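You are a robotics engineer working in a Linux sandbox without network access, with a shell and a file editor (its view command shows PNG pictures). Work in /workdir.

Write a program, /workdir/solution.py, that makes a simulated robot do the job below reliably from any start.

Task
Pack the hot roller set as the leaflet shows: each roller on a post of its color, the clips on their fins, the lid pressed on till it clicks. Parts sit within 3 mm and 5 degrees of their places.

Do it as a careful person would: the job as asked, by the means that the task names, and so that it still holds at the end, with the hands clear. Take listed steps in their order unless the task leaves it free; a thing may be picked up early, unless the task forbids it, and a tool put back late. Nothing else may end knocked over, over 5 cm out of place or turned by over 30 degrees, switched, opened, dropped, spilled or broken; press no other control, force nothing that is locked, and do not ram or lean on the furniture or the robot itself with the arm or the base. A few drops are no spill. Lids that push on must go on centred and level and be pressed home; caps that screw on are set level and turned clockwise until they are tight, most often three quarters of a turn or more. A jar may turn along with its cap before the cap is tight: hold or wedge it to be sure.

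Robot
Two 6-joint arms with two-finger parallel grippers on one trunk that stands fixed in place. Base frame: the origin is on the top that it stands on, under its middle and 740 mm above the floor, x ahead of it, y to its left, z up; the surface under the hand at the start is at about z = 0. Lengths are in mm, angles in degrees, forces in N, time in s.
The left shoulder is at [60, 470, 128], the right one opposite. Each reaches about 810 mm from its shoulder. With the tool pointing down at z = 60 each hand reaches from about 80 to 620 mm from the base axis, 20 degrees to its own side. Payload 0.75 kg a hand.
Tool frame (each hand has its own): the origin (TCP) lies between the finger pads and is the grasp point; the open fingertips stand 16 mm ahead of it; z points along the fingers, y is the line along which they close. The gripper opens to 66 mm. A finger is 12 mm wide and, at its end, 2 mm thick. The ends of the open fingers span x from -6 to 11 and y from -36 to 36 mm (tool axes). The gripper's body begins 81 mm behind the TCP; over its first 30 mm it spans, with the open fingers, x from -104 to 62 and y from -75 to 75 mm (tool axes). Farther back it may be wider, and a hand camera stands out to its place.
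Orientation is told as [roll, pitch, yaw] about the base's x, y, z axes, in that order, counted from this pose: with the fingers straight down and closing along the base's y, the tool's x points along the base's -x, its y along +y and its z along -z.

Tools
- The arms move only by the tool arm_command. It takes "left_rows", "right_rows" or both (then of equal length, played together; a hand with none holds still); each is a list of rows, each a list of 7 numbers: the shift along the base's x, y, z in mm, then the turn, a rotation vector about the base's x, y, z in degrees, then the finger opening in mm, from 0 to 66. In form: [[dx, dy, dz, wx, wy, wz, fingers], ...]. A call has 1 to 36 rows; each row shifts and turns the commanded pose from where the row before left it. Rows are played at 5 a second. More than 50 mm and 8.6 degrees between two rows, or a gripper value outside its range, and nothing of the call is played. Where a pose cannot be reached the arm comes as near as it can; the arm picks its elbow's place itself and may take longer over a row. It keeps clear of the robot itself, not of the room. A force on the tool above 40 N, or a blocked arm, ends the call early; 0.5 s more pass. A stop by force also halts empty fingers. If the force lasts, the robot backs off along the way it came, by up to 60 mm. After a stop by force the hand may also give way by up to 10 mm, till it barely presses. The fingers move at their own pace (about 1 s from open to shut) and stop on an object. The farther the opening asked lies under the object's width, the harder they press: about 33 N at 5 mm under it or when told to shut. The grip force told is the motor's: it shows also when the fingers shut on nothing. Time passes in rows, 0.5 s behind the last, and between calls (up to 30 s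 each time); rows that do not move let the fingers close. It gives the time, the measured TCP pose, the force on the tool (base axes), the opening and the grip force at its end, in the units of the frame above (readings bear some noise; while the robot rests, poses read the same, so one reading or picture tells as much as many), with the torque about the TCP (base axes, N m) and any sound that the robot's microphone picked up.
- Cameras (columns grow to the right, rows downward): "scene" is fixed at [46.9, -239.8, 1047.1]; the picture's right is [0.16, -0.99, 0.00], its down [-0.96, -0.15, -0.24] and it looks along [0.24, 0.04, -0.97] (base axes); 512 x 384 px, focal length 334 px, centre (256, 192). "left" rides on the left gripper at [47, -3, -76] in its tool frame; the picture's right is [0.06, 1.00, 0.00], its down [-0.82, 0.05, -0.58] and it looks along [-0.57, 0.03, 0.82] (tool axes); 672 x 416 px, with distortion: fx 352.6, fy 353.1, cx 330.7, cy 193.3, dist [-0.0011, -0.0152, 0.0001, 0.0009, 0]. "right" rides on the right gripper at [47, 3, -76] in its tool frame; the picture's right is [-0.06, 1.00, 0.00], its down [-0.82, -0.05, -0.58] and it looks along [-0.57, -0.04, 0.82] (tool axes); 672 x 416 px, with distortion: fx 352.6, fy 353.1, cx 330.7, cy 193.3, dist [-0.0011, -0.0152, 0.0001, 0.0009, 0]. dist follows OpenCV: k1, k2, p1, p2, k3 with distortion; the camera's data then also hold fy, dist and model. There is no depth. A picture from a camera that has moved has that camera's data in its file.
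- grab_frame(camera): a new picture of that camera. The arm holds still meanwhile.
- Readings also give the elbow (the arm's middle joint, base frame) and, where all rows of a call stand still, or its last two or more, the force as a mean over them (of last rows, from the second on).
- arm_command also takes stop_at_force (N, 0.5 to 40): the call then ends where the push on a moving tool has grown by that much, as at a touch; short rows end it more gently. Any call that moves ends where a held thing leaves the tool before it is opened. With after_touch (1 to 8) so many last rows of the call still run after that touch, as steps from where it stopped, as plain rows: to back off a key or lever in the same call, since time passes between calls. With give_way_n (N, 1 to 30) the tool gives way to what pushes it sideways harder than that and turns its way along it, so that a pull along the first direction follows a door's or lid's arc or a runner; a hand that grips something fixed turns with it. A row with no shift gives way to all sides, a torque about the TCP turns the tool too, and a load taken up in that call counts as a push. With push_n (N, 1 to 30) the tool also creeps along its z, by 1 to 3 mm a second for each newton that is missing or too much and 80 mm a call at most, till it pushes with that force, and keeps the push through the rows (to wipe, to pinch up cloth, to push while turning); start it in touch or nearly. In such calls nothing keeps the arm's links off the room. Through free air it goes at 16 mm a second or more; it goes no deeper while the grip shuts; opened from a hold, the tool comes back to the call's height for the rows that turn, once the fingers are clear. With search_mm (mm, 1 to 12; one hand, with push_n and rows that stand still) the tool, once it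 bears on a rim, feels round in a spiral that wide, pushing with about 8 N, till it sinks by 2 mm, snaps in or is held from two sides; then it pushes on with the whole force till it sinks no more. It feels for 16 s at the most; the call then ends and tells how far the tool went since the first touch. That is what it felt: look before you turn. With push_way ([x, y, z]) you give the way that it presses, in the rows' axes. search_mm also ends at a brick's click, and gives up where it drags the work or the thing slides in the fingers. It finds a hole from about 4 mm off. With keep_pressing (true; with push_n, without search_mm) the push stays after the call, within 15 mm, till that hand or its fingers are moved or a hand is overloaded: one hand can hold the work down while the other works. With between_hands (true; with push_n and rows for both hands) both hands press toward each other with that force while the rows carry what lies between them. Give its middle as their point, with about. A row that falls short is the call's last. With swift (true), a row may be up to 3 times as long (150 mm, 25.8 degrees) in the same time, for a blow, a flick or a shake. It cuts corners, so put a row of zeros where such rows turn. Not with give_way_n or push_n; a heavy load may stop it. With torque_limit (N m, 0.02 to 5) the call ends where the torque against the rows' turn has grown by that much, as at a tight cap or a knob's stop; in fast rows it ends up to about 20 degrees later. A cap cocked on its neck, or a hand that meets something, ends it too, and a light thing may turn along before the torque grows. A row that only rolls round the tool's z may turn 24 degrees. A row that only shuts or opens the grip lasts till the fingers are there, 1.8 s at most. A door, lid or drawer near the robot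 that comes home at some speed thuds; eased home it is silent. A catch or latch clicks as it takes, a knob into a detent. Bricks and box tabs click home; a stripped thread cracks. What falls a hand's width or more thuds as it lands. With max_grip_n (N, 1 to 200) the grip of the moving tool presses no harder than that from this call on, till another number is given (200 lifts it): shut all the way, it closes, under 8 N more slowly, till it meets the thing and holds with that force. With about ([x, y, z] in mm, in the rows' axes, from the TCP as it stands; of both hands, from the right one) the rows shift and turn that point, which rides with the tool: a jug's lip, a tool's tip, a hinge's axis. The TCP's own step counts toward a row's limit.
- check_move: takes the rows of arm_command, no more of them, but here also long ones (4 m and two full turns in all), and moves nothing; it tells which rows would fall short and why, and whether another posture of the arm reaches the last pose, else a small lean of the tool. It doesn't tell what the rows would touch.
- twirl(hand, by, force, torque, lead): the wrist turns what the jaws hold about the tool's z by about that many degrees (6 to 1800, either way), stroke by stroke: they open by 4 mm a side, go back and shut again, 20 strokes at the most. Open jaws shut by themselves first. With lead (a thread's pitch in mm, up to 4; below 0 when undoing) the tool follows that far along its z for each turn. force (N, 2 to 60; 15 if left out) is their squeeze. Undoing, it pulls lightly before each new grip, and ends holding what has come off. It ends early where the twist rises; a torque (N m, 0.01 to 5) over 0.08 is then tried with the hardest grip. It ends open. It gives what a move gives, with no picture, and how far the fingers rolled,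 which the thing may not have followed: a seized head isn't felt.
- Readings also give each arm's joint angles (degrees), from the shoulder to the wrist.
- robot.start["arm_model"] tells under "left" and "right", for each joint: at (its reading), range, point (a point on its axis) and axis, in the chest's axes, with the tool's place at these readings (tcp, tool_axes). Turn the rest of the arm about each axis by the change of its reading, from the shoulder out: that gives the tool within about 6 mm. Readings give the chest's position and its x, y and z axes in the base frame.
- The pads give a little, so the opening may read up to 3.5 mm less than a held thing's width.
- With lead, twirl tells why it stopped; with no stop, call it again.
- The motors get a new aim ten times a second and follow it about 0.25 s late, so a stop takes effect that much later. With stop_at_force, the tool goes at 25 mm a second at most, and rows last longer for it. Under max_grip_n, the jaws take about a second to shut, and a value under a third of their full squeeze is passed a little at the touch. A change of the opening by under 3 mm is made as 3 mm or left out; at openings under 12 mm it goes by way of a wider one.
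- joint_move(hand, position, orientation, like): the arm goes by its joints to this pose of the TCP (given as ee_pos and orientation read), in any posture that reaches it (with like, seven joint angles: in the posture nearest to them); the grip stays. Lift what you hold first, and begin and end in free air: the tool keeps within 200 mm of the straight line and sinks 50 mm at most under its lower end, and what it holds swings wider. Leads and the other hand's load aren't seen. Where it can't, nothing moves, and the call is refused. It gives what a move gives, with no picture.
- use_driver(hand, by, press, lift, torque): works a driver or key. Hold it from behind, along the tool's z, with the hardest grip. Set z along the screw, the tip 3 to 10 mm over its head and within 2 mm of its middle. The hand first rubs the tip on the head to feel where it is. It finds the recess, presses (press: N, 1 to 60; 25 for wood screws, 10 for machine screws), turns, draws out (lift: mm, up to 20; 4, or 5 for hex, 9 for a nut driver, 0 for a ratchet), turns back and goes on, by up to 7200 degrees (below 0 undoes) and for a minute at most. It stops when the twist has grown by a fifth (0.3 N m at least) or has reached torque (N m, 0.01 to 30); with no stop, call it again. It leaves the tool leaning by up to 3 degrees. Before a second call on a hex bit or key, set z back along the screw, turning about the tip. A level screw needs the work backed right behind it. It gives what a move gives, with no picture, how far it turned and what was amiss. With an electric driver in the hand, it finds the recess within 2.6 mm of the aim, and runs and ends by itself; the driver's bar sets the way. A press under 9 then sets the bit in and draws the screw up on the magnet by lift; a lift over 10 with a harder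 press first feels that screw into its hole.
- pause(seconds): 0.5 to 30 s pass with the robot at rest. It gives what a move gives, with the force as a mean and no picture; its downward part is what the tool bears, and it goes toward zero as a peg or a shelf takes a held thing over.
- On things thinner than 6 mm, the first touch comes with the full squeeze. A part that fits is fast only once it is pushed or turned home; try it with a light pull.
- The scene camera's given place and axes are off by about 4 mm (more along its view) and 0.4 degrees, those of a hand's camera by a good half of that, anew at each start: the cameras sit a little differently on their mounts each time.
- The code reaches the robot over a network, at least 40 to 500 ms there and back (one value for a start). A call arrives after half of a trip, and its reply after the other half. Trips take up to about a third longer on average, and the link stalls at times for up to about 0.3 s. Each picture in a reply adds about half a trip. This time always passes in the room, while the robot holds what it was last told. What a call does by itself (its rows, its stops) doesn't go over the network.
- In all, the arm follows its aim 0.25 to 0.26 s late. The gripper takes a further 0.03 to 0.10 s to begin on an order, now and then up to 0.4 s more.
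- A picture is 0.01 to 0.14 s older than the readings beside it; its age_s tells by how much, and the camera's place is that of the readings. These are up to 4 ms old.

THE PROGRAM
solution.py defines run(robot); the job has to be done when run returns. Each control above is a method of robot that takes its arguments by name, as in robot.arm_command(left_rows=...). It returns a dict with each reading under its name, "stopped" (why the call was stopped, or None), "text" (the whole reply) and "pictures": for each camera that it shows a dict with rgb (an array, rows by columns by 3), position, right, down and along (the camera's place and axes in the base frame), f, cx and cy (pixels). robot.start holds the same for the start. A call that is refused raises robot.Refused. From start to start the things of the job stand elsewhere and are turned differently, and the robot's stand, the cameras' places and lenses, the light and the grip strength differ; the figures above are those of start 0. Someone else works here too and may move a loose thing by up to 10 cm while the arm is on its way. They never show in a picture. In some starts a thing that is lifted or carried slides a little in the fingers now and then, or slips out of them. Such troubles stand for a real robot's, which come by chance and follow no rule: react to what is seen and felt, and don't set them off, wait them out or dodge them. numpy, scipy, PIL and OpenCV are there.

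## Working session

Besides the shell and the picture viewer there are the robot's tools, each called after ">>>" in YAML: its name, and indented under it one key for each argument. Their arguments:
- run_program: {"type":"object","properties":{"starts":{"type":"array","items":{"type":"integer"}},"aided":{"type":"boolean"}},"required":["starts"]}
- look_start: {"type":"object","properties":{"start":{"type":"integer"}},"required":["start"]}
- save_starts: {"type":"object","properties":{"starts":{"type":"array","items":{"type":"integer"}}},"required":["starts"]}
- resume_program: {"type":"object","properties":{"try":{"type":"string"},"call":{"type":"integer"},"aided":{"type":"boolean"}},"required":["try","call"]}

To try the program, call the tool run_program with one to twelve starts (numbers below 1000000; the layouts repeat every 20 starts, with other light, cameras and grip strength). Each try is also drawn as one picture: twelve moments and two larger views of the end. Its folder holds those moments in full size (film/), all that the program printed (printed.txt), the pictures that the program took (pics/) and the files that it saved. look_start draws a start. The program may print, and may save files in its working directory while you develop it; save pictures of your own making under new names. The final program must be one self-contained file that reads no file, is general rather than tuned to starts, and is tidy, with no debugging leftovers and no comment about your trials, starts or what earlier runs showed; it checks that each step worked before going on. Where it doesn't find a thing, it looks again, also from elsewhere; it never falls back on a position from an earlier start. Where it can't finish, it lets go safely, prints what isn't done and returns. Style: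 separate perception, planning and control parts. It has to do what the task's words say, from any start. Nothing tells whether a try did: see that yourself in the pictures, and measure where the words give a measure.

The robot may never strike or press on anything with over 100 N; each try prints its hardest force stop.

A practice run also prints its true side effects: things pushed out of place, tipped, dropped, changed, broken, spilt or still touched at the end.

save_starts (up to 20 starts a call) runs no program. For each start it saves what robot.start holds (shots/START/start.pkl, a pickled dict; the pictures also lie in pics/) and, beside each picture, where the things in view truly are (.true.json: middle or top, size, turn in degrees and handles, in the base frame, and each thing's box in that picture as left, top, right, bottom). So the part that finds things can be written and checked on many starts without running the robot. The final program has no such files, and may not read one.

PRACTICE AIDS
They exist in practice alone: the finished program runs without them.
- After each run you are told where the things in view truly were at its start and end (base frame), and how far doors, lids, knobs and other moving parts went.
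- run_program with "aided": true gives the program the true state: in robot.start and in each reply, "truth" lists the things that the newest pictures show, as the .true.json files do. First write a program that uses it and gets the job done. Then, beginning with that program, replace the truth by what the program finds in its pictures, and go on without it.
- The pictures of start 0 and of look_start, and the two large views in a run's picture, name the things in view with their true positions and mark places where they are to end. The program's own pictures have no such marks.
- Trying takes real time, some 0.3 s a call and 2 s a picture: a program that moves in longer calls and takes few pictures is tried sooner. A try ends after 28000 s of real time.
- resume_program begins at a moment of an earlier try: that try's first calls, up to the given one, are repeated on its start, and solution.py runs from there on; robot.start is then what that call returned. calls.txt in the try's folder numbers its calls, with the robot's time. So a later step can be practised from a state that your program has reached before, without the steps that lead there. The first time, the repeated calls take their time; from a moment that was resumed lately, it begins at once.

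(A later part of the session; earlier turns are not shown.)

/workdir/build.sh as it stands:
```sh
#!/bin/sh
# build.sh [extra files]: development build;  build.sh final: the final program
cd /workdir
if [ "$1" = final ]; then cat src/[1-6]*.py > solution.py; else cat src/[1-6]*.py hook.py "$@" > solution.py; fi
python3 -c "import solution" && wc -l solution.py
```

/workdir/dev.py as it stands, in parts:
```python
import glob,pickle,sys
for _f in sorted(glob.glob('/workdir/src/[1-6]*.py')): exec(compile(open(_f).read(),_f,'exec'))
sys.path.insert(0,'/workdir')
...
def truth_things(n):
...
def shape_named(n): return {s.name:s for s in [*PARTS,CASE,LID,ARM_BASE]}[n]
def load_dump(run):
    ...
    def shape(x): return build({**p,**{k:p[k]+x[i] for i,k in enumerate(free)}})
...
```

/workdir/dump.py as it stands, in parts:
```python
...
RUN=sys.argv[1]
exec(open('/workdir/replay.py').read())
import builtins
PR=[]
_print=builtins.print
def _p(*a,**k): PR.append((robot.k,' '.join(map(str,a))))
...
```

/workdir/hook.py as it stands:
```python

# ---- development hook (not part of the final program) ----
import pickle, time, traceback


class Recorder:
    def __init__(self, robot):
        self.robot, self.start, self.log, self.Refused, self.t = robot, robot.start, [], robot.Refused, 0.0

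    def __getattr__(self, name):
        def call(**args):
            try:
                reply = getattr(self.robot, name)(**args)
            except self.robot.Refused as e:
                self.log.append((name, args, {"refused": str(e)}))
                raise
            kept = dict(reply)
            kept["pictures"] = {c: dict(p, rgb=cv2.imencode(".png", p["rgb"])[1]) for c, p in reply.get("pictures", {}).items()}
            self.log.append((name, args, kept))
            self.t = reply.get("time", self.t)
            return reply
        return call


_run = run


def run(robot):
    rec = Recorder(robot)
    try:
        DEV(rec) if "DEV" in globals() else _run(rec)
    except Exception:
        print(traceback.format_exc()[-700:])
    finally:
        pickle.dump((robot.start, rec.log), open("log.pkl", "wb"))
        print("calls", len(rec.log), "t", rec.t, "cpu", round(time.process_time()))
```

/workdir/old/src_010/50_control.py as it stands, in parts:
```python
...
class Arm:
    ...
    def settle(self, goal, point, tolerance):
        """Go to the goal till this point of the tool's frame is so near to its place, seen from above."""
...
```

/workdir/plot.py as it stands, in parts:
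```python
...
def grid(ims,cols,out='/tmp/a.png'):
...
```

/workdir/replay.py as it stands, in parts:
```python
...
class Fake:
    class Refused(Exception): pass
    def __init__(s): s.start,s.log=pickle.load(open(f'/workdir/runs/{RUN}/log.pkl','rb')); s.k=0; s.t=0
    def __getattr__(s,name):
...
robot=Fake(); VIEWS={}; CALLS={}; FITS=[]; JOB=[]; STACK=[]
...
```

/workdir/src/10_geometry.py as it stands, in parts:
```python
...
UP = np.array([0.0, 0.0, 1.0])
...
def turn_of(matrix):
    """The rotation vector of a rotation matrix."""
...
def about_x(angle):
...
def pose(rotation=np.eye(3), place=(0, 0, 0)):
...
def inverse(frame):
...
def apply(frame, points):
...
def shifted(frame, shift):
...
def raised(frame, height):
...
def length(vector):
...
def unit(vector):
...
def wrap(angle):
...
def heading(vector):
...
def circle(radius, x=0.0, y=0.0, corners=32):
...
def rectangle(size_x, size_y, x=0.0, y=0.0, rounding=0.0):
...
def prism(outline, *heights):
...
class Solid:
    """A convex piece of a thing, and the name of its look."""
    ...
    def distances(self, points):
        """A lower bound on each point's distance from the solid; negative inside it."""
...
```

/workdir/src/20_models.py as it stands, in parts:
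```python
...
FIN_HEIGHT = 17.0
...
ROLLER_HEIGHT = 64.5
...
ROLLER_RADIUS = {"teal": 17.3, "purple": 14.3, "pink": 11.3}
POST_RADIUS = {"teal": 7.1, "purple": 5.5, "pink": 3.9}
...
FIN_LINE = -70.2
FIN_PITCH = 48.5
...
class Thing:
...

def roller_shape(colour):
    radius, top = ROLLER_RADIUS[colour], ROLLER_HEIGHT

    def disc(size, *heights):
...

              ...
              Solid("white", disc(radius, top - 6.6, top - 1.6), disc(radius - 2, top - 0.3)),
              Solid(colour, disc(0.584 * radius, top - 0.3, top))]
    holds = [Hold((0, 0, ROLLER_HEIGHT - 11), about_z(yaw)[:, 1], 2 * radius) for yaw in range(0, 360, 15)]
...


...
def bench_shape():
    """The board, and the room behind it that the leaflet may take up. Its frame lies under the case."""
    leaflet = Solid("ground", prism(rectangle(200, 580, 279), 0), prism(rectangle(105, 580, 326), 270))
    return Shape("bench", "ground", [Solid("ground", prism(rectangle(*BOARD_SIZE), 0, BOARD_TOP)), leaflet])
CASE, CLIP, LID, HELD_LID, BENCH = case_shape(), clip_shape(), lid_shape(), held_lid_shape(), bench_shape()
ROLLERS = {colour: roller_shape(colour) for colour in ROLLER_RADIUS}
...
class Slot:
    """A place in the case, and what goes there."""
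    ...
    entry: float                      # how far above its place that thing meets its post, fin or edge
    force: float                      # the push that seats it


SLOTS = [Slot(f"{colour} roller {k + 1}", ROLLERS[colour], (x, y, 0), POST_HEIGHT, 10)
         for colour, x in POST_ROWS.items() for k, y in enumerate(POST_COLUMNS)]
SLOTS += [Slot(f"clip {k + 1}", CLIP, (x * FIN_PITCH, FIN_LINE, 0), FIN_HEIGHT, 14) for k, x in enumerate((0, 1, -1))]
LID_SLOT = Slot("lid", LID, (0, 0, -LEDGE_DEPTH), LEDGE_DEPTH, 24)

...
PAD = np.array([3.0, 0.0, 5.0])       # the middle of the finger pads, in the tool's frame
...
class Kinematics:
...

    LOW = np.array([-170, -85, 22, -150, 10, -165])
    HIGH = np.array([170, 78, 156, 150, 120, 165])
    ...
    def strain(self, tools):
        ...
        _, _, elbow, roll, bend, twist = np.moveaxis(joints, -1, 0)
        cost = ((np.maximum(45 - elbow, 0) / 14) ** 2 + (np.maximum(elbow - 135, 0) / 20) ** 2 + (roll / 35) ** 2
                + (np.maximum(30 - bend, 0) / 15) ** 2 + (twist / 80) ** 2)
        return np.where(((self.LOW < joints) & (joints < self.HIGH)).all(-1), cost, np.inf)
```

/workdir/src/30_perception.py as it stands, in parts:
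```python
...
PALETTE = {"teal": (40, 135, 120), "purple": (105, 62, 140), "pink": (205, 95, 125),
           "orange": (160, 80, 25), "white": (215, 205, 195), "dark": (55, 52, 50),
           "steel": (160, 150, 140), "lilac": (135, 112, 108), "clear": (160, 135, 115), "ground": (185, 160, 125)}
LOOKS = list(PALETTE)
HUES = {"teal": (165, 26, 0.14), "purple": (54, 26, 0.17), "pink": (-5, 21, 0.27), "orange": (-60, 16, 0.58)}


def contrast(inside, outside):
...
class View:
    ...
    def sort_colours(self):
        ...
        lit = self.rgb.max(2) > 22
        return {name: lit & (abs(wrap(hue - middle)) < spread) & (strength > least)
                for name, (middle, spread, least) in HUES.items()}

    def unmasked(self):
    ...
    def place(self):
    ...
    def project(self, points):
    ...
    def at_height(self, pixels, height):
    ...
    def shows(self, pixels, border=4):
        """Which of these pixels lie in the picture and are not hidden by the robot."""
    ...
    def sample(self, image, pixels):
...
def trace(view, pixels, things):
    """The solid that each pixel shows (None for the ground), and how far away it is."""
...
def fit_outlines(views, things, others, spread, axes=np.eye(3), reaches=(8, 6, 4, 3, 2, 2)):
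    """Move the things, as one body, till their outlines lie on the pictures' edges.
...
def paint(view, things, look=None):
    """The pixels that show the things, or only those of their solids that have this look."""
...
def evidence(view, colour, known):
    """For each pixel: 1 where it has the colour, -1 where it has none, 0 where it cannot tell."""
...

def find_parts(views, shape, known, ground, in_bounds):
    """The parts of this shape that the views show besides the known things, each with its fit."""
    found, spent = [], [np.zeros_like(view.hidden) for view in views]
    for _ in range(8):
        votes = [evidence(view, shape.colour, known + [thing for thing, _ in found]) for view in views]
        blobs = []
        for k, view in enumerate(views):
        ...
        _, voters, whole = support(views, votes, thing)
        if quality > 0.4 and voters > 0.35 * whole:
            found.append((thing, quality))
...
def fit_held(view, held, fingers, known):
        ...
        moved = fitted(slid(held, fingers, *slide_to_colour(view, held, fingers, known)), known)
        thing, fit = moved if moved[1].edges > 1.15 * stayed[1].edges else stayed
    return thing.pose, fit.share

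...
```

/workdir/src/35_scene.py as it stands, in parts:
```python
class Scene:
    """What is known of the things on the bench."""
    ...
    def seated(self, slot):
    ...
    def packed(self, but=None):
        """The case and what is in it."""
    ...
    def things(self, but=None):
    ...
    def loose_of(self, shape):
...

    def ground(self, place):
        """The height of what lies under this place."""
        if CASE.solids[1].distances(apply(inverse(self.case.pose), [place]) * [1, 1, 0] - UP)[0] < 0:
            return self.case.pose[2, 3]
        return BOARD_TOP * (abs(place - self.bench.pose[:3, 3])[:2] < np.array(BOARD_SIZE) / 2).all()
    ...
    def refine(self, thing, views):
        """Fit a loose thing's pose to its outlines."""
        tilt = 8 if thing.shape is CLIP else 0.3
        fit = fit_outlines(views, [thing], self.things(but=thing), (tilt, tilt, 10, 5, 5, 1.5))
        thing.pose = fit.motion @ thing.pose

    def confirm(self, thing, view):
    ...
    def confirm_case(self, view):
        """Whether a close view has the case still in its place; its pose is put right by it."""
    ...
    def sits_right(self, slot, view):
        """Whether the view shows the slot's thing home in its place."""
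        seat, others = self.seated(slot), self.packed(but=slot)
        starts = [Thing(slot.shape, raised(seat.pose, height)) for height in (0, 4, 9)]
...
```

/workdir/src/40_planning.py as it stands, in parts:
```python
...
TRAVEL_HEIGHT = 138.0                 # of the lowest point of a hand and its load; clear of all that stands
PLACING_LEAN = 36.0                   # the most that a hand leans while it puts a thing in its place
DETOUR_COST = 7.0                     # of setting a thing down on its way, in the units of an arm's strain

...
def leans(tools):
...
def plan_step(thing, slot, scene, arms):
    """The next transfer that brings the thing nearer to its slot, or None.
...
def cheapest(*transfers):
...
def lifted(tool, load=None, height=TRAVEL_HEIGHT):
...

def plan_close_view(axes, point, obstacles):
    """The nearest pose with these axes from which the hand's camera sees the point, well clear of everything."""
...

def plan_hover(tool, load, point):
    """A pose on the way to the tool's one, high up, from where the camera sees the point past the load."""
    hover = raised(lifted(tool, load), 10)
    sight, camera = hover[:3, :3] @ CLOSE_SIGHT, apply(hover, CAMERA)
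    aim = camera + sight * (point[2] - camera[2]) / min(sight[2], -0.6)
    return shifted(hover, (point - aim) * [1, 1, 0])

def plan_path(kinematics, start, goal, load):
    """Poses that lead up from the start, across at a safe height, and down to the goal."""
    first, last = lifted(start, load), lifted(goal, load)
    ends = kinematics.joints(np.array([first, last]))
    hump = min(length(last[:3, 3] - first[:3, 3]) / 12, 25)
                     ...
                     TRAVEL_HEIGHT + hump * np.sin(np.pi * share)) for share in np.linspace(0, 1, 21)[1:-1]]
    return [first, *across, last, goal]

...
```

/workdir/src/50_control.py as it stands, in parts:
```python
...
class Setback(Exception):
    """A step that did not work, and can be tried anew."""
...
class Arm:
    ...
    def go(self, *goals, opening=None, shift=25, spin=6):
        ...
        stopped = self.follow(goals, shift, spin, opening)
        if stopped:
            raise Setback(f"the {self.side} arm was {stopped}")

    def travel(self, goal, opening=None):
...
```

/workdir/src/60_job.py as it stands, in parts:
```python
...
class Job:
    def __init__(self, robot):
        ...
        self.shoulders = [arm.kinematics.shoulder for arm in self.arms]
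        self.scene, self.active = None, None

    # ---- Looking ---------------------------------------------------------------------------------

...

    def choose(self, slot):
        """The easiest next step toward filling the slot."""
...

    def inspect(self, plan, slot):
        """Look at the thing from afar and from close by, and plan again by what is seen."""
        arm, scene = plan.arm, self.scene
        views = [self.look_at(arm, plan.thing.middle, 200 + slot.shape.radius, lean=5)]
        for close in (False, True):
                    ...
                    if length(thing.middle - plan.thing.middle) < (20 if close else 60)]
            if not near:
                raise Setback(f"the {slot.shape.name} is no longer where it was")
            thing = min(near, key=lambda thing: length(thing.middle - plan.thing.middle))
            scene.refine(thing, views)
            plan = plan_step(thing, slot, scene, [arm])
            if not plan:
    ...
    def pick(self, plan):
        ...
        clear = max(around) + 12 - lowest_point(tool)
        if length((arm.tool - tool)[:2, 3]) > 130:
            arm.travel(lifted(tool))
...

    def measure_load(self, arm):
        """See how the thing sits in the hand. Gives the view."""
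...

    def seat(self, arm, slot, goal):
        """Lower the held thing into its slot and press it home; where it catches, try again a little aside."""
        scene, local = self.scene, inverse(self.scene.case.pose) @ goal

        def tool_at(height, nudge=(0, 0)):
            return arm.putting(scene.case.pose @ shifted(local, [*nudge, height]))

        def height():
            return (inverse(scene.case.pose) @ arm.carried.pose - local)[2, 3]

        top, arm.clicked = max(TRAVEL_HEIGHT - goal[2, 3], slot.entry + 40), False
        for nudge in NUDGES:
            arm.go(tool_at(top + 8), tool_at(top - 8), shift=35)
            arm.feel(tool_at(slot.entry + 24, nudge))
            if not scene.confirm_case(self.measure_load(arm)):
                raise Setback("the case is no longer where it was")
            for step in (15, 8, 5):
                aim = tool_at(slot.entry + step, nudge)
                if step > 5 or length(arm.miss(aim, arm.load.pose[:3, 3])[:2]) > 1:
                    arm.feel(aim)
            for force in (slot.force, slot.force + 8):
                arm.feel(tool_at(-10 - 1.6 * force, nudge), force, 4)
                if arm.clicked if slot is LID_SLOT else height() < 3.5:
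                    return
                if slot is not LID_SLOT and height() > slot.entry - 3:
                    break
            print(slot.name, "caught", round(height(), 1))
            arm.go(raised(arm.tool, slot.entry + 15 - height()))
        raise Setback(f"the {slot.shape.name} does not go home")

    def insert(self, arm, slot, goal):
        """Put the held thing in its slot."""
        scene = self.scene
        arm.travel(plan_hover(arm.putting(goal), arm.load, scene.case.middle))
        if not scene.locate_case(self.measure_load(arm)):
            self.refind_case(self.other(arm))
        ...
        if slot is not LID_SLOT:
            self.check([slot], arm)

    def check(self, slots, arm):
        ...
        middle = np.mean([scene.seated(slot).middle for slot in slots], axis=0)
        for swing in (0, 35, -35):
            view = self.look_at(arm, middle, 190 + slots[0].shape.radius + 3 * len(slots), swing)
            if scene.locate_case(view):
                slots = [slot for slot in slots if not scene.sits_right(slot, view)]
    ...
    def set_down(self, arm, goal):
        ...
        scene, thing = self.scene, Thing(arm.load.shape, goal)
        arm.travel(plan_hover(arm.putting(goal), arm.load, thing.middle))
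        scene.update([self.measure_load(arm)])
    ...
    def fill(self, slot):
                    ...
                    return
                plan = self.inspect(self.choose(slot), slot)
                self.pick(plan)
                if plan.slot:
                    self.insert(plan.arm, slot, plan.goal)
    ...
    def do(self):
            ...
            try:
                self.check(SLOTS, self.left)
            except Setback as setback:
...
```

```bash
cd /workdir && python3 - <<'E'
import re
def sub(f,a,b,n=1):
    s=open(f).read(); assert s.count(a)==n,(f,a,s.count(a)); open(f,'w').write(s.replace(a,b))
# hook: incremental log
open('hook.py','w').write('''

# ---- development hook (not part of the final program) ----
import pickle, time, traceback


class Recorder:
    def __init__(self, robot):
        self.robot, self.start, self.n, self.Refused, self.t = robot, robot.start, 0, robot.Refused, 0.0
        self.file = open("log.pkl", "wb")
        self.keep(robot.start)

    def keep(self, entry):
        pickle.dump(entry, self.file)
        self.file.flush()

    def __getattr__(self, name):
        def call(**args):
            self.n += 1
            try:
                reply = getattr(self.robot, name)(**args)
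            except self.robot.Refused as e:
                self.keep((name, args, {"refused": str(e)}))
                raise
            kept = dict(reply)
            kept["pictures"] = {c: dict(p, rgb=cv2.imencode(".png", p["rgb"])[1]) for c, p in reply.get("pictures", {}).items()}
            self.keep((name, args, kept))
            self.t = reply.get("time", self.t)
            return reply
        return call


_run, _print, _rec = run, print, []


def print(*a):
    _print(*(["#%d" % _rec[0].n] if _rec else []), *a, flush=True)


def run(robot):
    rec = Recorder(robot)
    _rec.append(rec)
    try:
        DEV(rec) if "DEV" in globals() else _run(rec)
    except Exception:
        print(traceback.format_exc()[-700:])
    finally:
        print("t", rec.t, "cpu", round(time.process_time()))
''')
sub('replay.py',"s.start,s.log=pickle.load(open(f'/workdir/runs/{RUN}/log.pkl','rb'))","s.start,s.log=load_log(RUN)")
open('dev.py','a').write('''
def load_log(run):
    f=open(f'/workdir/runs/{run}/log.pkl','rb'); first=pickle.load(f); log=[]
    if isinstance(first,tuple): return first
    while True:
        try: log.append(pickle.load(f))
        except Exception: return first,log
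''')
sub('dump.py',"import builtins\nPR=[]\n_print=builtins.print","import builtins\nPR=[]\n_print=builtins.print")

M='src/20_models.py'
sub(M,'''              Solid(colour, disc(0.584 * radius, top - 0.3, top))]''','''              Solid(colour, disc(0.584 * radius, top - 0.3, top)),
              Solid("dark", disc(POST_RADIUS[colour] + 0.8, -0.1, 0.1))]''')
sub(M,'''def roller_shape(colour):
''','''def roller_shape(colour):
    """Its cap bears a coloured disc, its foot has the hole."""
''')
sub(M,'prism(rectangle(200, 580, 279), 0), prism(rectangle(105, 580, 326), 270)','prism(rectangle(210, 580, 275), 0), prism(rectangle(120, 580, 320), 270)')
sub(M,'    force: float                      # the push that seats it','    forces: tuple                     # the pushes that seat it')
sub(M,'POST_HEIGHT, 10)','POST_HEIGHT, (10, 16, 22))')
sub(M,'''SLOTS += [Slot(f"clip {k + 1}", CLIP, (x * FIN_PITCH, FIN_LINE, 0), FIN_HEIGHT, 14) for k, x in enumerate((0, 1, -1))]''',
'''SLOTS += [Slot(f"clip {k + 1}", CLIP, (x * FIN_PITCH, FIN_LINE, 0), FIN_HEIGHT, (19, 25, 29))
          for k, x in enumerate((1, 0, -1))]''')
sub(M,'LEDGE_DEPTH, 24)','LEDGE_DEPTH, (24, 28, 32))')
sub(M,'LOW = np.array([-170, -85, 22,','LOW = np.array([-170, -85, 28,')
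sub(M,'''        cost = ((np.maximum(45 - elbow, 0) / 14) ** 2 + (np.maximum(elbow - 135, 0) / 20) ** 2 + (roll / 35) ** 2
                + (np.maximum(30 - bend, 0) / 15) ** 2 + (twist / 80) ** 2)
        return np.where(((self.LOW < joints) & (joints < self.HIGH)).all(-1), cost, np.inf)
''','''        excess = ((58 - elbow) / 9, (elbow - 135) / 20, (30 - bend) / 15, (bend - 105) / 9)
        cost = (np.maximum(excess, 0) ** 2).sum(0) + (roll / 35) ** 2 + (twist / 80) ** 2
        return np.where(((self.LOW < joints) & (joints < self.HIGH)).all(-1), cost, np.inf)

    def drawn_in(self, tool):
        """The pose moved toward the shoulder as far as it takes for the arm not to be stretched."""
        inward = unit((self.shoulder - tool[:3, 3]) * [1, 1, 0])
        tools = np.array([shifted(tool, step * inward) for step in range(0, 200, 4)])
        joints = self.joints(tools)
        return tools[np.argmax((joints[:, 2] > self.LOW[2]) & (joints[:, 4] < self.HIGH[4]))]
''')
E
grep -n "enumerate((0, 1, -1))\|enumerate((1, 0, -1))" -r src old | head
```

```text
src/20_models.py:188:          for k, x in enumerate((1, 0, -1))]
old/src_012/20_models.py:185:SLOTS += [Slot(f"clip {k + 1}", CLIP, (x * FIN_PITCH, FIN_LINE, 0), FIN_HEIGHT, 14) for k, x in enumerate((0, 1, -1))]
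old/src_010/20_models.py:178:          for k, x in enumerate((0, 1, -1))]
```

```bash
cd /workdir && sed -i 's/enumerate((1, 0, -1))/enumerate((0, 1, -1))/' src/20_models.py && cat > /tmp/e1.py <<'E'
exec(open('/workdir/dev.py').read())
# end-face statistics on standing rollers (caps) from the dumps
def face(view,roller,z):
    r=ROLLER_RADIUS[roller.shape.colour]
    centre=apply(roller.pose,[0,0,z]); facing=unit(view.place-centre)@roller.pose[:3,2]*(1 if z else -1)
    px=view.project(apply(roller.pose,[prism(circle(s*r,corners=12),z) for s in (.12,.25,.75)]))
    if facing<.2 or not view.shows(px).all(): return None
    b=view.sample(view.rgb,px).max(2)
    return facing,np.median(b[:2])/np.median(b[2]),view.sample(view.colours[roller.shape.colour],px[:2]).mean()
R={}
for s in [121,122,123,124,125,126,127,128,131]:
    view,L,case,V=load_dump(f'012_start{s}')
    for l in L:
        if l['where'].endswith('refine') and 'roller' in l['name']:
            t=Thing(shape_named(l['name']),l['after'])
            for k in l['views']:
                f=face(view(k),t,ROLLER_HEIGHT)
                if f: R.setdefault(l['name'],[]).append(f)
for k,v in R.items(): print(k,len(v),np.percentile(v,[0,5,50,95,100],axis=0).T.round(2).tolist())
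E
python3 /tmp/e1.py; python3 - <<'E'
import cv2,numpy as np,sys
sys.path.insert(0,'/workdir')
from plot import grid
ims=[]
for k,(x,y) in {282:(360,290),284:(390,350),286:(340,305),289:(340,350),307:(335,300),309:(345,300)}.items():
    im=cv2.imread(f'/workdir/runs/012_start120/pics/{k}_right.png')[::-1,::-1]
    c=cv2.getRectSubPix(np.ascontiguousarray(im),(150,150),(x,y)); ims.append(cv2.resize(c,None,fx=3,fy=3,interpolation=cv2.INTER_CUBIC))
grid(ims,3)
E
```

```text
teal roller 140 [[0.44, 0.48, 0.85, 0.92, 0.94], [0.5, 0.52, 0.62, 0.71, 1.0], [0.0, 1.0, 1.0, 1.0, 1.0]]
purple roller 124 [[0.43, 0.45, 0.85, 0.92, 0.94], [0.54, 0.57, 0.64, 0.74, 0.76], [1.0, 1.0, 1.0, 1.0, 1.0]]
pink roller 116 [[0.43, 0.53, 0.84, 0.88, 0.93], [0.79, 0.9, 0.96, 1.0, 1.0], [0.84, 1.0, 1.0, 1.0, 1.0]]
```

View /tmp/a.png

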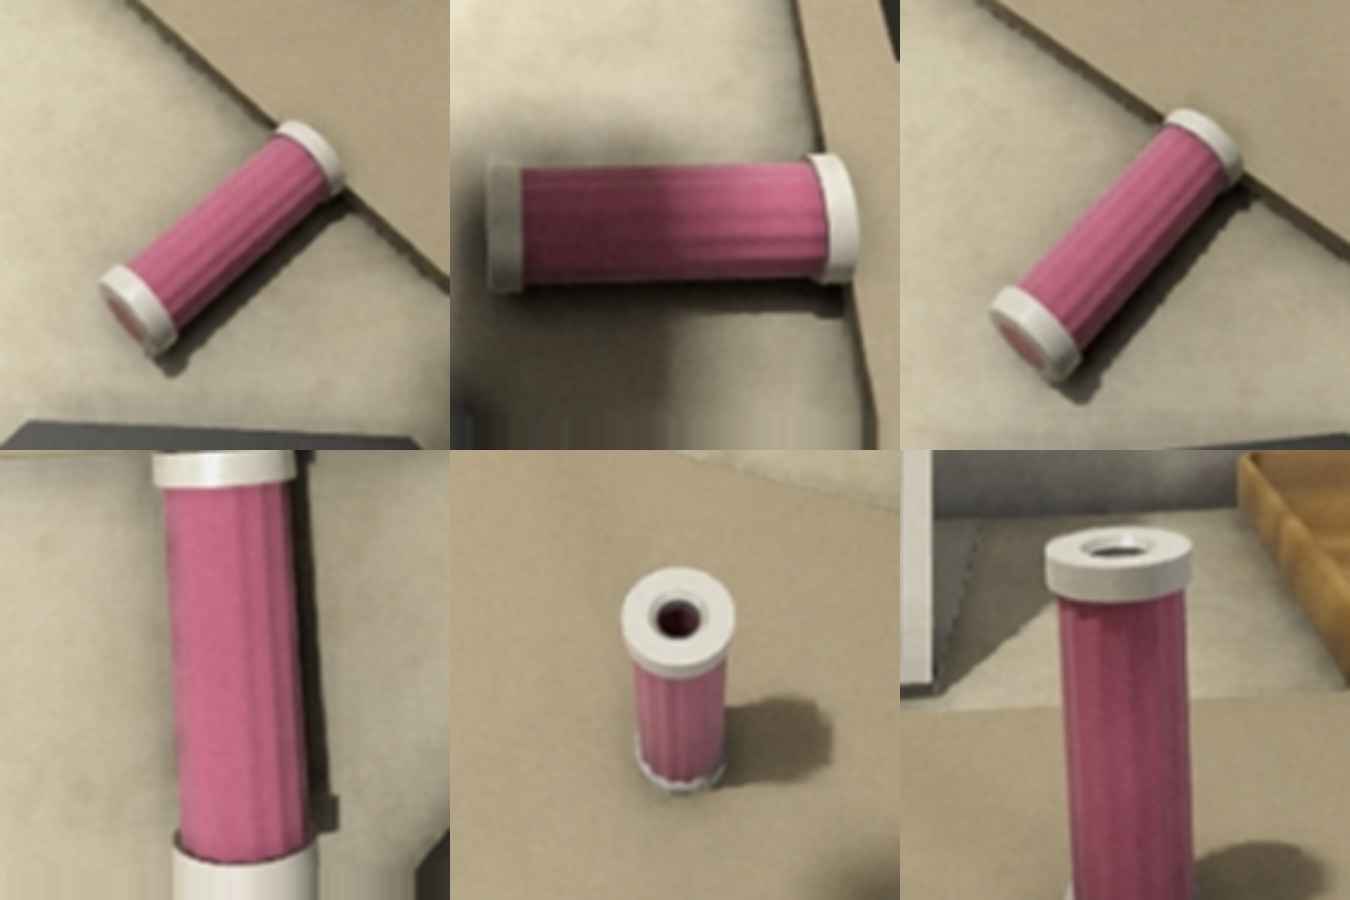

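```bash
cd /workdir && cat > /tmp/e2.py <<'E'
exec(open('/workdir/dev.py').read())
for s in [121,122,123,124,125,126,127,128,131]:
    view,L,case,V=load_dump(f'012_start{s}')
    A=[];B=[]
    def feats(v):
        logs=np.log(v.rgb/np.array(PALETTE['white'],np.float32)+.03); red,blue=logs[...,0]-logs[...,1],logs[...,2]-(logs[...,0]+logs[...,1])/2
        return np.dstack([red,np.degrees(np.arctan2(blue,red)),np.hypot(red,blue)])
    for l in L:
        if l['name']=='clip' and l['share']>.85 and l['edges']>60 and l['where'].split('/')[-1] in('refine','measure_load','confirm'):
            v=view(l['views'][-1]); m=paint(v,[Thing(CLIP,l['after'])])&v.colours['orange']; A.append(feats(v)[m])
    for k in V:
        if k<48 and 'look_over' in V[k]['where']:
            v=view(k); yy,xx=np.nonzero(v.colours['orange']&~v.hidden)
            if not len(yy): continue
            P=v.at_height(np.c_[xx,yy],10); m=(P[:,0]>545)|(P[:,1]<-450); B.append(feats(v)[yy[m],xx[m]])
    A=np.vstack(A);B=np.vstack(B)
    f=lambda X:((X[:,0]>.34)&(X[:,1]>-66)).mean().round(3)
    print(s,'clip red',np.percentile(A[:,0],[1,5,25,50,95]),'hue',np.percentile(A[:,1],[1,5,50,95]).round(),f(A),'| tray',len(B),np.percentile(B[:,0],[50,90,95,99]),np.percentile(B[:,1],[50,95,99]).round(),f(B))
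E
python3 /tmp/e2.py
```

```text
121 clip red [0.34 0.38 0.47 0.51 0.58] hue [-65. -64. -60. -54.] 0.985 | tray 16726 [0.27 0.3  0.31 0.46] [-67. -65. -52.] 0.022
122 clip red [0.33 0.37 0.44 0.49 0.57] hue [-65. -64. -60. -53.] 0.982 | tray 21910 [0.25 0.29 0.3  0.43] [-67. -65. -52.] 0.015
123 clip red [0.32 0.36 0.45 0.5  0.57] hue [-65. -65. -61. -55.] 0.975 | tray 15977 [0.25 0.28 0.28 0.43] [-68. -66. -52.] 0.016
124 clip red [0.32 0.35 0.42 0.47 0.56] hue [-66. -65. -60. -55.] 0.966 | tray 19732 [0.26 0.29 0.3  0.44] [-68. -66. -53.] 0.017
125 clip red [0.32 0.36 0.44 0.5  0.58] hue [-65. -64. -59. -53.] 0.971 | tray 17914 [0.26 0.3  0.31 0.45] [-67. -66. -52.] 0.021
126 clip red [0.33 0.36 0.44 0.49 0.56] hue [-65. -64. -59. -54.] 0.979 | tray 18354 [0.26 0.29 0.3  0.43] [-67. -66. -52.] 0.015
127 clip red [0.32 0.36 0.46 0.52 0.59] hue [-66. -65. -61. -55.] 0.957 | tray 15955 [0.26 0.29 0.3  0.46] [-68. -66. -53.] 0.022
128 clip red [0.33 0.36 0.44 0.5  0.59] hue [-66. -65. -60. -54.] 0.968 | tray 24083 [0.25 0.28 0.29 0.44] [-68. -66. -52.] 0.019
131 clip red [0.32 0.36 0.44 0.49 0.57] hue [-66. -65. -60. -55.] 0.974 | tray 20088 [0.25 0.29 0.3  0.42] [-67. -66. -53.] 0.015
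```

```bash
cd /workdir && cat > /tmp/ed.py <<'E'
def sub(f,a,b,n=1):
    f='/workdir/src/'+{'G':'10_geometry','M':'20_models','P':'30_perception','S':'35_scene','L':'40_planning','C':'50_control','J':'60_job'}[f]+'.py'
    s=open(f).read(); assert s.count(a)==n,(f,a,s.count(a)); open(f,'w').write(s.replace(a,b))
E
python3 - <<'E'
exec(open('/tmp/ed.py').read())
sub('P','''"orange": (-60, 16, 0.58)}
''','''"orange": (-60, 16, 0.58)}
WOOD_REDNESS = 0.32                   # wood has nearly the hue of the clips, but is no redder than this
''')
sub('P','''        return {name: lit & (abs(wrap(hue - middle)) < spread) & (strength > least)
                for name, (middle, spread, least) in HUES.items()}
''','''        colours = {name: lit & (abs(wrap(hue - middle)) < spread) & (strength > least)
                   for name, (middle, spread, least) in HUES.items()}
        colours["orange"] &= red > WOOD_REDNESS
        return colours
''')
sub('P','''def find_parts(views, shape, known, ground, in_bounds):
''','''def settle(views, thing, others):
    """Fit a loose thing's pose to its outlines. Tells whether the views show them."""
    tilt = 8 if thing.shape is CLIP else 5 if 45 < thing.tilt < 135 else 0.3
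    fit = fit_outlines(views, [thing], others, (tilt, tilt, 10, 5, 5, 1.5))
    thing.pose = fit.motion @ thing.pose
    return fit.share > 0.55 and fit.edges > 15


def wrong_way_round(views, roller, others):
    """Whether the views show the hole where the roller has its cap, or the cap's disc where it has its foot."""
    colour, votes = roller.shape.colour, 0.0
    for view, (z, way) in product(views, ((0, -1), (ROLLER_HEIGHT, 1))):
        sight = view.place - apply(roller.pose, [0, 0, z])
        facing = way * roller.pose[:3, 2] @ unit(sight)
        rings = view.project(apply(roller.pose, [prism(circle(share * ROLLER_RADIUS[colour]), z)
                                                 for share in np.linspace(0.1, 0.8, 8)]))
        if facing > 0.25 and view.shows(rings).all() and trace(view, rings[-1], others)[1].min() > length(sight) - 20:
            light = view.sample(view.rgb, rings).max(2)
            disc = view.sample(view.colours[colour], rings) * (light > 0.38 * np.median(light[-1]))
            votes += way * facing * (disc.mean() - 0.3)
    return votes < 0


def find_parts(views, shape, known, ground, in_bounds):
''')
sub('P','''        votes = [evidence(view, shape.colour, known + [thing for thing, _ in found]) for view in views]
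''','''        others = known + [thing for thing, _ in found]
        votes = [evidence(view, shape.colour, others) for view in views]
''')
sub('P','''        if quality > 0.4 and voters > 0.35 * whole:''','''        if quality > 0.4 and voters > 0.35 * whole and settle(views, thing, others):''')
sub('P','''        thing, fit = moved if moved[1].edges > 1.15 * stayed[1].edges else stayed
''','''        rise = np.clip((moved[0].middle - stayed[0].middle)[2], 0, 5)       # things seldom slide upward
        thing, fit = moved if moved[1].edges > (1.12 + 0.1 * rise) * stayed[1].edges else stayed
''')
sub('S','''        """Fit a loose thing's pose to its outlines."""
        tilt = 8 if thing.shape is CLIP else 0.3
        fit = fit_outlines(views, [thing], self.things(but=thing), (tilt, tilt, 10, 5, 5, 1.5))
        thing.pose = fit.motion @ thing.pose
''','''        """Put a loose thing's pose right by these views. If they do not bear it out, forget it and say so."""
        others = self.things(but=thing)
        if not settle(views, thing, others):
            self.loose.remove(thing)
            return False
        if thing.shape in ROLLERS.values() and wrong_way_round(views, thing, others):
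            thing.pose = thing.pose @ pose(about_x(180), ROLLER_HEIGHT * UP)
        return True
''')
sub('S','''    def ground(self, place):
        """The height of what lies under this place."""
        if CASE.solids[1].distances(apply(inverse(self.case.pose), [place]) * [1, 1, 0] - UP)[0] < 0:
''','''    def over_case(self, place):
        return CASE.solids[1].distances(apply(inverse(self.case.pose), [place]) * [1, 1, 0] - UP)[0] < 0

    def ground(self, place):
        """The height of what lies under this place."""
        if self.over_case(place):
''')
sub('L','DETOUR_COST = 7.0 ','DETOUR_COST = 6.0 ')
sub('L','''def plan_hover(tool, load, point):''','''def plan_hover(arm, goal, point):''')
sub('L','''    """A pose on the way to the tool's one, high up, from where the camera sees the point past the load."""
    hover = raised(lifted(tool, load), 10)
''','''    """A tool pose on the load's way to its goal, high up, from where the camera sees the point past the load."""
    hover = raised(lifted(arm.putting(goal), arm.load), 10)
''')
sub('L','''    return shifted(hover, (point - aim) * [1, 1, 0])''','''    return arm.kinematics.drawn_in(shifted(hover, (point - aim) * [1, 1, 0]))''')
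sub('L','''    first, last = lifted(start, load), lifted(goal, load)
''','''    first, last = (kinematics.drawn_in(lifted(end, load)) for end in (start, goal))
''')
sub('L','''    return [first, *across, last, goal]''','''    return [first, *map(kinematics.drawn_in, across), last, goal]''')
sub('C','''        if stopped:
            raise Setback(f"the {self.side} arm was {stopped}")
''','''        if stopped or length(self.miss(goals[-1], PAD)) > 35:
            raise Setback(f"the {self.side} arm was {stopped or 'not able to get there'}")
''')
E
cat > /tmp/e3.py <<'E'
exec(open('/workdir/dev.py').read())
# sits_right with synthetic offsets
R={}
for s in [121,123,125,127,128,131]:
    view,L,case,V=load_dump(f'012_start{s}')
    H=[l for l in L if l['where'].endswith('sits_right')]
    for tri in zip(H[::3],H[1::3],H[2::3]):
        l=tri[0]; b=max(tri,key=lambda l:l['edges'])
        if b['share']<.75 or length((b['after']-l['before'])[:3,3])>2: continue
        v=view(l['k']); sh=shape_named(l['name']); key=('clip' if sh is CLIP else 'roller','one' if 'insert' in l['where'] else 'all',v.side if sh is CLIP else '')
        if key[1]=='all' and sh is not CLIP and np.random.rand()<.6: continue
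        for dz in (0,2,3,4,7,12):
            seat=Thing(sh,raised(l['before'],-dz))
            f=fit_outlines([v],[seat],l['O'],(.5,.5,1,.7,.7,2),reaches=(5,4,3,2,2)); t=Thing(sh,f.motion@seat.pose)
            R.setdefault(key+(dz,),[]).append((f.share,f.edges,length(t.middle-seat.middle),(t.middle-seat.middle)[2],t.tilt))
for k,v in sorted(R.items()):
    v=np.array(v); ok=(v[:,0]>.7)&(v[:,2]<2.5)
    print(k,len(v),'pass %.2f'%ok.mean(),np.percentile(v,[0,50,100],axis=0).T.round(2).tolist())
E
python3 /tmp/e3.py
```

```text
('clip', 'all', 'left', 0) 14 pass 1.00 [[0.88, 0.96, 1.0], [17.0, 39.5, 45.0], [0.07, 0.49, 1.07], [-0.45, -0.18, 0.55], [0.06, 0.13, 0.18]]
('clip', 'all', 'left', 2) 14 pass 1.00 [[0.88, 0.98, 1.0], [16.0, 41.0, 45.0], [0.88, 1.46, 1.95], [0.58, 1.38, 1.78], [0.06, 0.12, 0.18]]
('clip', 'all', 'left', 3) 14 pass 0.86 [[0.89, 0.95, 1.0], [16.0, 40.5, 44.0], [1.45, 2.19, 2.67], [1.26, 2.14, 2.47], [0.06, 0.12, 0.18]]
('clip', 'all', 'left', 4) 14 pass 0.14 [[0.83, 0.92, 1.0], [15.0, 40.0, 44.0], [1.98, 2.93, 3.2], [1.86, 2.86, 3.13], [0.06, 0.11, 0.17]]
('clip', 'all', 'left', 7) 14 pass 0.00 [[0.38, 0.88, 1.0], [6.0, 33.0, 42.0], [0.31, 5.13, 5.61], [0.21, 5.09, 5.56], [0.05, 0.12, 0.17]]
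('clip', 'all', 'left', 12) 14 pass 0.00 [[0.25, 0.34, 0.56], [4.0, 8.5, 13.0], [0.99, 1.45, 2.82], [-2.78, -1.41, -0.98], [0.02, 0.08, 0.14]]
('clip', 'one', 'left', 0) 1 pass 1.00 [[0.95, 0.95, 0.95], [75.0, 75.0, 75.0], [0.71, 0.71, 0.71], [-0.5, -0.5, -0.5], [0.27, 0.27, 0.27]]
('clip', 'one', 'left', 2) 1 pass 1.00 [[0.96, 0.96, 0.96], [76.0, 76.0, 76.0], [1.14, 1.14, 1.14], [1.05, 1.05, 1.05], [0.27, 0.27, 0.27]]
('clip', 'one', 'left', 3) 1 pass 1.00 [[0.95, 0.95, 0.95], [75.0, 75.0, 75.0], [1.9, 1.9, 1.9], [1.85, 1.85, 1.85], [0.28, 0.28, 0.28]]
('clip', 'one', 'left', 4) 1 pass 0.00 [[0.94, 0.94, 0.94], [74.0, 74.0, 74.0], [2.74, 2.74, 2.74], [2.69, 2.69, 2.69], [0.28, 0.28, 0.28]]
('clip', 'one', 'left', 7) 1 pass 0.00 [[0.96, 0.96, 0.96], [74.0, 74.0, 74.0], [5.09, 5.09, 5.09], [5.03, 5.03, 5.03], [0.24, 0.24, 0.24]]
('clip', 'one', 'left', 12) 1 pass 0.00 [[0.34, 0.34, 0.34], [20.0, 20.0, 20.0], [2.23, 2.23, 2.23], [-2.1, -2.1, -2.1], [0.06, 0.06, 0.06]]
('clip', 'one', 'right', 0) 12 pass 1.00 [[0.95, 0.99, 1.0], [72.0, 76.5, 82.0], [0.59, 1.0, 1.58], [-1.01, -0.6, 0.44], [0.19, 0.26, 0.48]]
('clip', 'one', 'right', 2) 12 pass 1.00 [[0.94, 0.99, 1.0], [72.0, 76.0, 81.0], [0.71, 1.15, 2.48], [0.54, 1.05, 2.04], [0.2, 0.27, 0.47]]
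('clip', 'one', 'right', 3) 12 pass 0.75 [[0.94, 0.99, 1.0], [71.0, 76.0, 80.0], [1.42, 1.88, 3.18], [1.37, 1.85, 2.85], [0.2, 0.27, 0.47]]
('clip', 'one', 'right', 4) 12 pass 0.42 [[0.93, 0.99, 1.0], [70.0, 75.5, 81.0], [2.16, 2.66, 3.86], [2.1, 2.65, 3.71], [0.2, 0.27, 0.47]]
('clip', 'one', 'right', 7) 12 pass 0.00 [[0.91, 0.98, 1.0], [53.0, 75.0, 79.0], [4.35, 5.02, 6.23], [4.31, 5.02, 6.19], [0.04, 0.25, 0.45]]
('clip', 'one', 'right', 12) 12 pass 0.00 [[0.33, 0.35, 0.47], [16.0, 19.0, 26.0], [2.66, 3.19, 3.71], [-3.6, -3.04, -2.61], [0.19, 0.26, 0.35]]
('roller', 'all', '', 0) 17 pass 1.00 [[0.76, 0.9, 0.99], [60.0, 90.0, 113.0], [0.19, 0.46, 0.87], [-0.52, -0.11, 0.73], [0.02, 0.19, 0.31]]
('roller', 'all', '', 2) 17 pass 1.00 [[0.76, 0.88, 0.98], [59.0, 89.0, 114.0], [1.27, 1.49, 2.34], [1.21, 1.4, 2.24], [0.02, 0.13, 0.26]]
('roller', 'all', '', 3) 17 pass 0.82 [[0.76, 0.89, 0.98], [58.0, 89.0, 111.0], [2.05, 2.25, 3.09], [1.85, 2.17, 2.99], [0.02, 0.13, 0.24]]
('roller', 'all', '', 4) 17 pass 0.00 [[0.78, 0.89, 0.98], [60.0, 86.0, 112.0], [2.62, 3.04, 3.86], [2.43, 2.96, 3.75], [0.03, 0.11, 0.26]]
('roller', 'all', '', 7) 17 pass 0.00 [[0.4, 0.88, 0.99], [29.0, 81.0, 104.0], [0.12, 5.36, 6.21], [0.06, 5.27, 6.09], [0.01, 0.12, 0.35]]
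('roller', 'all', '', 12) 17 pass 0.00 [[0.2, 0.26, 0.41], [10.0, 15.0, 30.0], [0.13, 0.79, 3.35], [-0.7, 0.58, 3.31], [0.11, 0.15, 0.23]]
('roller', 'one', '', 0) 48 pass 1.00 [[0.77, 0.93, 0.98], [91.0, 120.5, 153.0], [0.11, 0.46, 0.89], [-0.76, -0.2, 0.77], [0.02, 0.5, 0.67]]
('roller', 'one', '', 2) 48 pass 1.00 [[0.73, 0.93, 0.98], [86.0, 120.5, 153.0], [1.03, 1.58, 2.5], [0.92, 1.48, 2.42], [0.05, 0.46, 0.63]]
('roller', 'one', '', 3) 48 pass 0.67 [[0.73, 0.93, 0.99], [83.0, 118.0, 154.0], [1.9, 2.37, 3.35], [1.72, 2.32, 3.28], [0.06, 0.44, 0.63]]
('roller', 'one', '', 4) 48 pass 0.00 [[0.72, 0.93, 0.98], [82.0, 117.0, 152.0], [2.65, 3.19, 4.16], [2.48, 3.13, 4.09], [0.04, 0.41, 0.63]]
('roller', 'one', '', 7) 48 pass 0.00 [[0.31, 0.84, 0.98], [23.0, 84.0, 136.0], [0.12, 5.3, 6.15], [-1.4, 5.2, 6.07], [0.03, 0.26, 0.61]]
('roller', 'one', '', 12) 48 pass 0.00 [[0.21, 0.33, 0.48], [13.0, 27.5, 48.0], [0.08, 1.38, 3.69], [-0.86, 1.34, 3.65], [0.01, 0.11, 0.34]]
```

```bash
cd /workdir && python3 - <<'E'
exec(open('/tmp/ed.py').read())
s=open('src/35_scene.py').read()
i=s.index('        seat, others = self.seated(slot), self.packed(but=slot)')
open('src/35_scene.py','w').write(s[:i]+'''        seat = self.seated(slot)
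        fit = fit_outlines([view], [seat], self.packed(but=slot), (0.5, 0.5, 1, 0.7, 0.7, 2), reaches=(5, 4, 3, 2, 2))
        shift = apply(fit.motion, seat.middle) - seat.middle
        return fit.share > 0.65 and fit.edges > 15 and length(shift * [1, 1, 1.5]) < 2.5
''')
sub('L','''def plan_close_view(''','''def plan_angle(arm, thing):
    """The swing and lean of a first look at the thing; a lying roller is looked at along its axis, to see an end."""
    if thing.shape in ROLLERS.values() and 45 < thing.tilt < 135:
        return wrap(2 * (heading(thing.pose[:3, 2]) - heading(thing.middle - arm.kinematics.shoulder))) / 2, 25
    return 0, 5


def plan_close_view(''')
sub('J','''        self.scene, self.active = None, None
''','''        self.scene, self.active = None, None
        self.troubles = []            # the places where a thing could not be taken
''')
s=open('src/60_job.py').read()
i=s.index('    def choose(self, slot):'); j=s.index('    def inspect(')
s=s[:i]+'''    def trouble_with(self, thing):
        return sum(length(thing.middle - place) < 30 for place in self.troubles)

    def choose(self, slot):
        """The next step toward filling the slot.

        A thing that lies loose in the case comes first, and one that has given trouble last.
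        """
        scene = self.scene

        def rank(plan):
            return plan.cost + 10 * self.trouble_with(plan.thing) - 100 * scene.over_case(plan.thing.middle)

        for _ in chain([None], self.seek(slot.shape)):
            plans = (plan_step(thing, slot, scene, self.arms) for thing in scene.loose_of(slot.shape))
            plan = min(filter(None, plans), key=rank, default=None)
            if plan and self.trouble_with(plan.thing) != 3:
                break
        if not plan:
            raise Setback(f"no {slot.shape.name} is within reach")
        return plan

'''+s[j:]
i=s.index('    def seat(self, arm, slot, goal):'); j=s.index('    def insert(')
s=s[:i]+'''    def seat(self, arm, slot, goal):
        """Lower the held thing into its slot and press it home; where it catches, try again a little aside."""
        scene, local = self.scene, inverse(self.scene.case.pose) @ goal

        def tool_at(level, nudge=(0, 0)):
            return arm.putting(scene.case.pose @ shifted(local, [*nudge, level]))

        def height():
            return (inverse(scene.case.pose) @ arm.carried.pose - local)[2, 3]

        def press(nudge):
            for force in slot.forces:
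                before = height()
                arm.feel(tool_at(-10 - 1.6 * force, nudge), force, 4)
                if arm.clicked if slot is LID_SLOT else height() < 2.5 or before - height() < 1.5:
                    break
            return arm.clicked if slot is LID_SLOT else height() < 5.5

        top, arm.clicked = max(TRAVEL_HEIGHT - goal[2, 3], slot.entry + 40), False
        for nudge in NUDGES:
            arm.go(tool_at(top + 8), tool_at(top - 8), shift=35)
            arm.feel(tool_at(slot.entry + 24, nudge))
            if not scene.confirm_case(self.measure_load(arm)):
                raise Setback("the case is no longer where it was")
            for step in (15, 8, 5):
                aim = tool_at(slot.entry + step, nudge)
                if step > 5 or length(arm.miss(aim, arm.load.pose[:3, 3])[:2]) > 1:
                    arm.feel(aim)
            if press(nudge):
                return
            print(slot.name, "caught", round(height(), 1))
            arm.go(raised(arm.tool, slot.entry + 15 - height()))
        raise Setback(f"the {slot.shape.name} does not go home")

'''+s[j:]
open('src/60_job.py','w').write(s)
sub('J','''200 + slot.shape.radius, lean=5)]''','''200 + slot.shape.radius, *plan_angle(arm, plan.thing))]''')
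sub('J','''            if not near:
                raise Setback(f"the {slot.shape.name} is no longer where it was")
            thing = min(near, key=lambda thing: length(thing.middle - plan.thing.middle))
            scene.refine(thing, views)
''','''            thing = min(near, key=lambda thing: length(thing.middle - plan.thing.middle), default=None)
            if not thing or not scene.refine(thing, views):
                raise Setback(f"the {slot.shape.name} is no longer where it was")
''')
sub('J','''        if length((arm.tool - tool)[:2, 3]) > 130:''','''        if length((arm.tool - tool)[:2, 3]) > 130 or length(turn_of(tool @ inverse(arm.tool))) > 25:''')
sub('J','plan_hover(arm.putting(goal), arm.load, scene.case.middle)','plan_hover(arm, goal, scene.case.middle)')
sub('J','plan_hover(arm.putting(goal), arm.load, thing.middle)','plan_hover(arm, goal, thing.middle)')
sub('J','''            self.check([slot], arm)
''','''            self.check([slot], self.right if slot.shape is CLIP else arm)
''')
sub('J','''        for swing in (0, 35, -35):
            view = self.look_at(arm, middle, 190 + slots[0].shape.radius + 3 * len(slots), swing)
''','''        for swing in (25, -10, -40) if arm is self.right else (-25, 10, 40):
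            view = self.look_at(arm, middle, 190 + slots[0].shape.radius + 3 * len(slots), swing, 18)
''')
sub('J','self.check(SLOTS, self.left)','self.check(SLOTS, self.right)')
sub('J','''                plan = self.inspect(self.choose(slot), slot)
                self.pick(plan)
''','''                plan = self.take(slot)
''')
sub('J','''    def measure_load(self, arm):''','''    def take(self, slot):
        """Take up a thing for the slot. Gives the plan for it."""
        plan = self.choose(slot)
        try:
            plan = self.inspect(plan, slot)
            self.pick(plan)
        except Setback:
            self.troubles.append(plan.thing.middle)
            raise
        return plan

    def measure_load(self, arm):''')
E
./build.sh; sed -n '/def do/,/def finish/p' src/60_job.py; cat > /tmp/pl.py <<'E'
exec(open('/workdir/dev.py').read())
import time
class R: pass
Y0={**{n:-30 for n in(0,1,3,6,7,9,12,15,18)},**{n:20 for n in(5,10,13,16,19)},**{n:70 for n in(2,4,11,14,17)},8:120}
for n in map(int,sys.argv[1:]):
    r=R(); r.start=pickle.load(open(f'/workdir/shots/{n}/start.pkl','rb')); job=Job(r)
    sc=job.scene=Scene(job.shoulders,pose(place=[358,Y0[n],51.4])); sc.loose=truth_things(n); out=[]; t0=time.time()
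    for slot in SLOTS+[LID_SLOT]:
        o=''
        for _ in range(4):
            p=cheapest(*(plan_step(t,slot,sc,job.arms) for t in sc.loose_of(slot.shape)))
            if not p: o+='NONE'; break
            q=p.arm.kinematics.joints(p.arm.kinematics.drawn_in(lifted(p.goal@p.grip,Thing(p.thing.shape,inverse(p.grip)))))
            o+=f"{p.arm.side[0]}{p.cost:.0f}/{leans(p.goal@p.grip):.0f}/{q[2]:.0f} "; sc.loose.remove(p.thing)
            if p.slot: sc.filled.append(slot); break
            sc.loose.append(Thing(p.thing.shape,p.goal))
        out.append(o.strip())
    print(n,Y0[n],' | '.join(out),round(time.time()-t0))
E
python3 /tmp/pl.py 0 5 2 8 15 12
```

```text
1856 solution.py
    def do(self):
        self.survey()
        for _ in range(3):
            for slot in self.missing(SLOTS):
                self.fill(slot)
            if self.missing(SLOTS):
                return
            try:
                self.check(SLOTS, self.right)
            except Setback as setback:
                print(f"On a last look, {setback}")
            else:
                return self.fill(LID_SLOT)

    def finish(self):
0 -30 r4/35/49 | r2/30/55 | r2/20/52 | r3/30/52 | r2/25/58 | r2/20/63 | r3/25/52 | r2/20/57 | r3/10/57 | r2/0/55 | r3/10/53 | r2/5/62 | l6/35/45 4
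5 20 r6/0/72 l2/25/70 | r5/35/46 | r3/30/52 | r6/0/72 l2/25/79 | r3/35/57 | r2/25/55 | r5/35/49 | r3/30/57 | r2/20/55 | r3/15/53 | r5/20/47 | r3/5/54 | l4/30/53 7
2 70 r6/10/61 l1/5/57 | r6/5/55 l2/15/54 | r6/10/61 l3/20/49 | r6/5/55 l1/5/68 | r6/15/67 l2/5/56 | r3/35/54 | r6/5/55 l2/5/75 | r6/35/47 | r4/30/54 | r6/0/77 r6/5/59 r7/30/47 | r14/30/37 | NONE | l2/20/54 13
8 120 l4/35/97 | r7/20/58 l1/5/57 | l10/35/74 | l6/35/104 | r7/20/58 l2/0/64 | r10/25/56 l2/5/58 | r7/20/58 l1/0/81 | r7/20/58 l2/5/69 | r6/35/43 | l3/15/52 | l5/20/47 | NONE | l1/10/56 11
15 -30 r5/35/49 | r2/30/55 | r8/35/72 | r3/30/52 | r2/25/58 | r2/20/63 | r3/25/52 | r2/20/57 | r2/10/57 | r2/0/55 | r3/10/53 | r2/5/62 | l6/35/45 7
12 -30 r4/35/49 | r2/30/55 | r2/25/59 | r3/30/52 | r2/25/58 | r2/15/56 | r3/25/52 | r2/20/57 | r2/10/57 | r2/0/55 | r3/10/53 | r2/5/62 | l6/35/44 4
```

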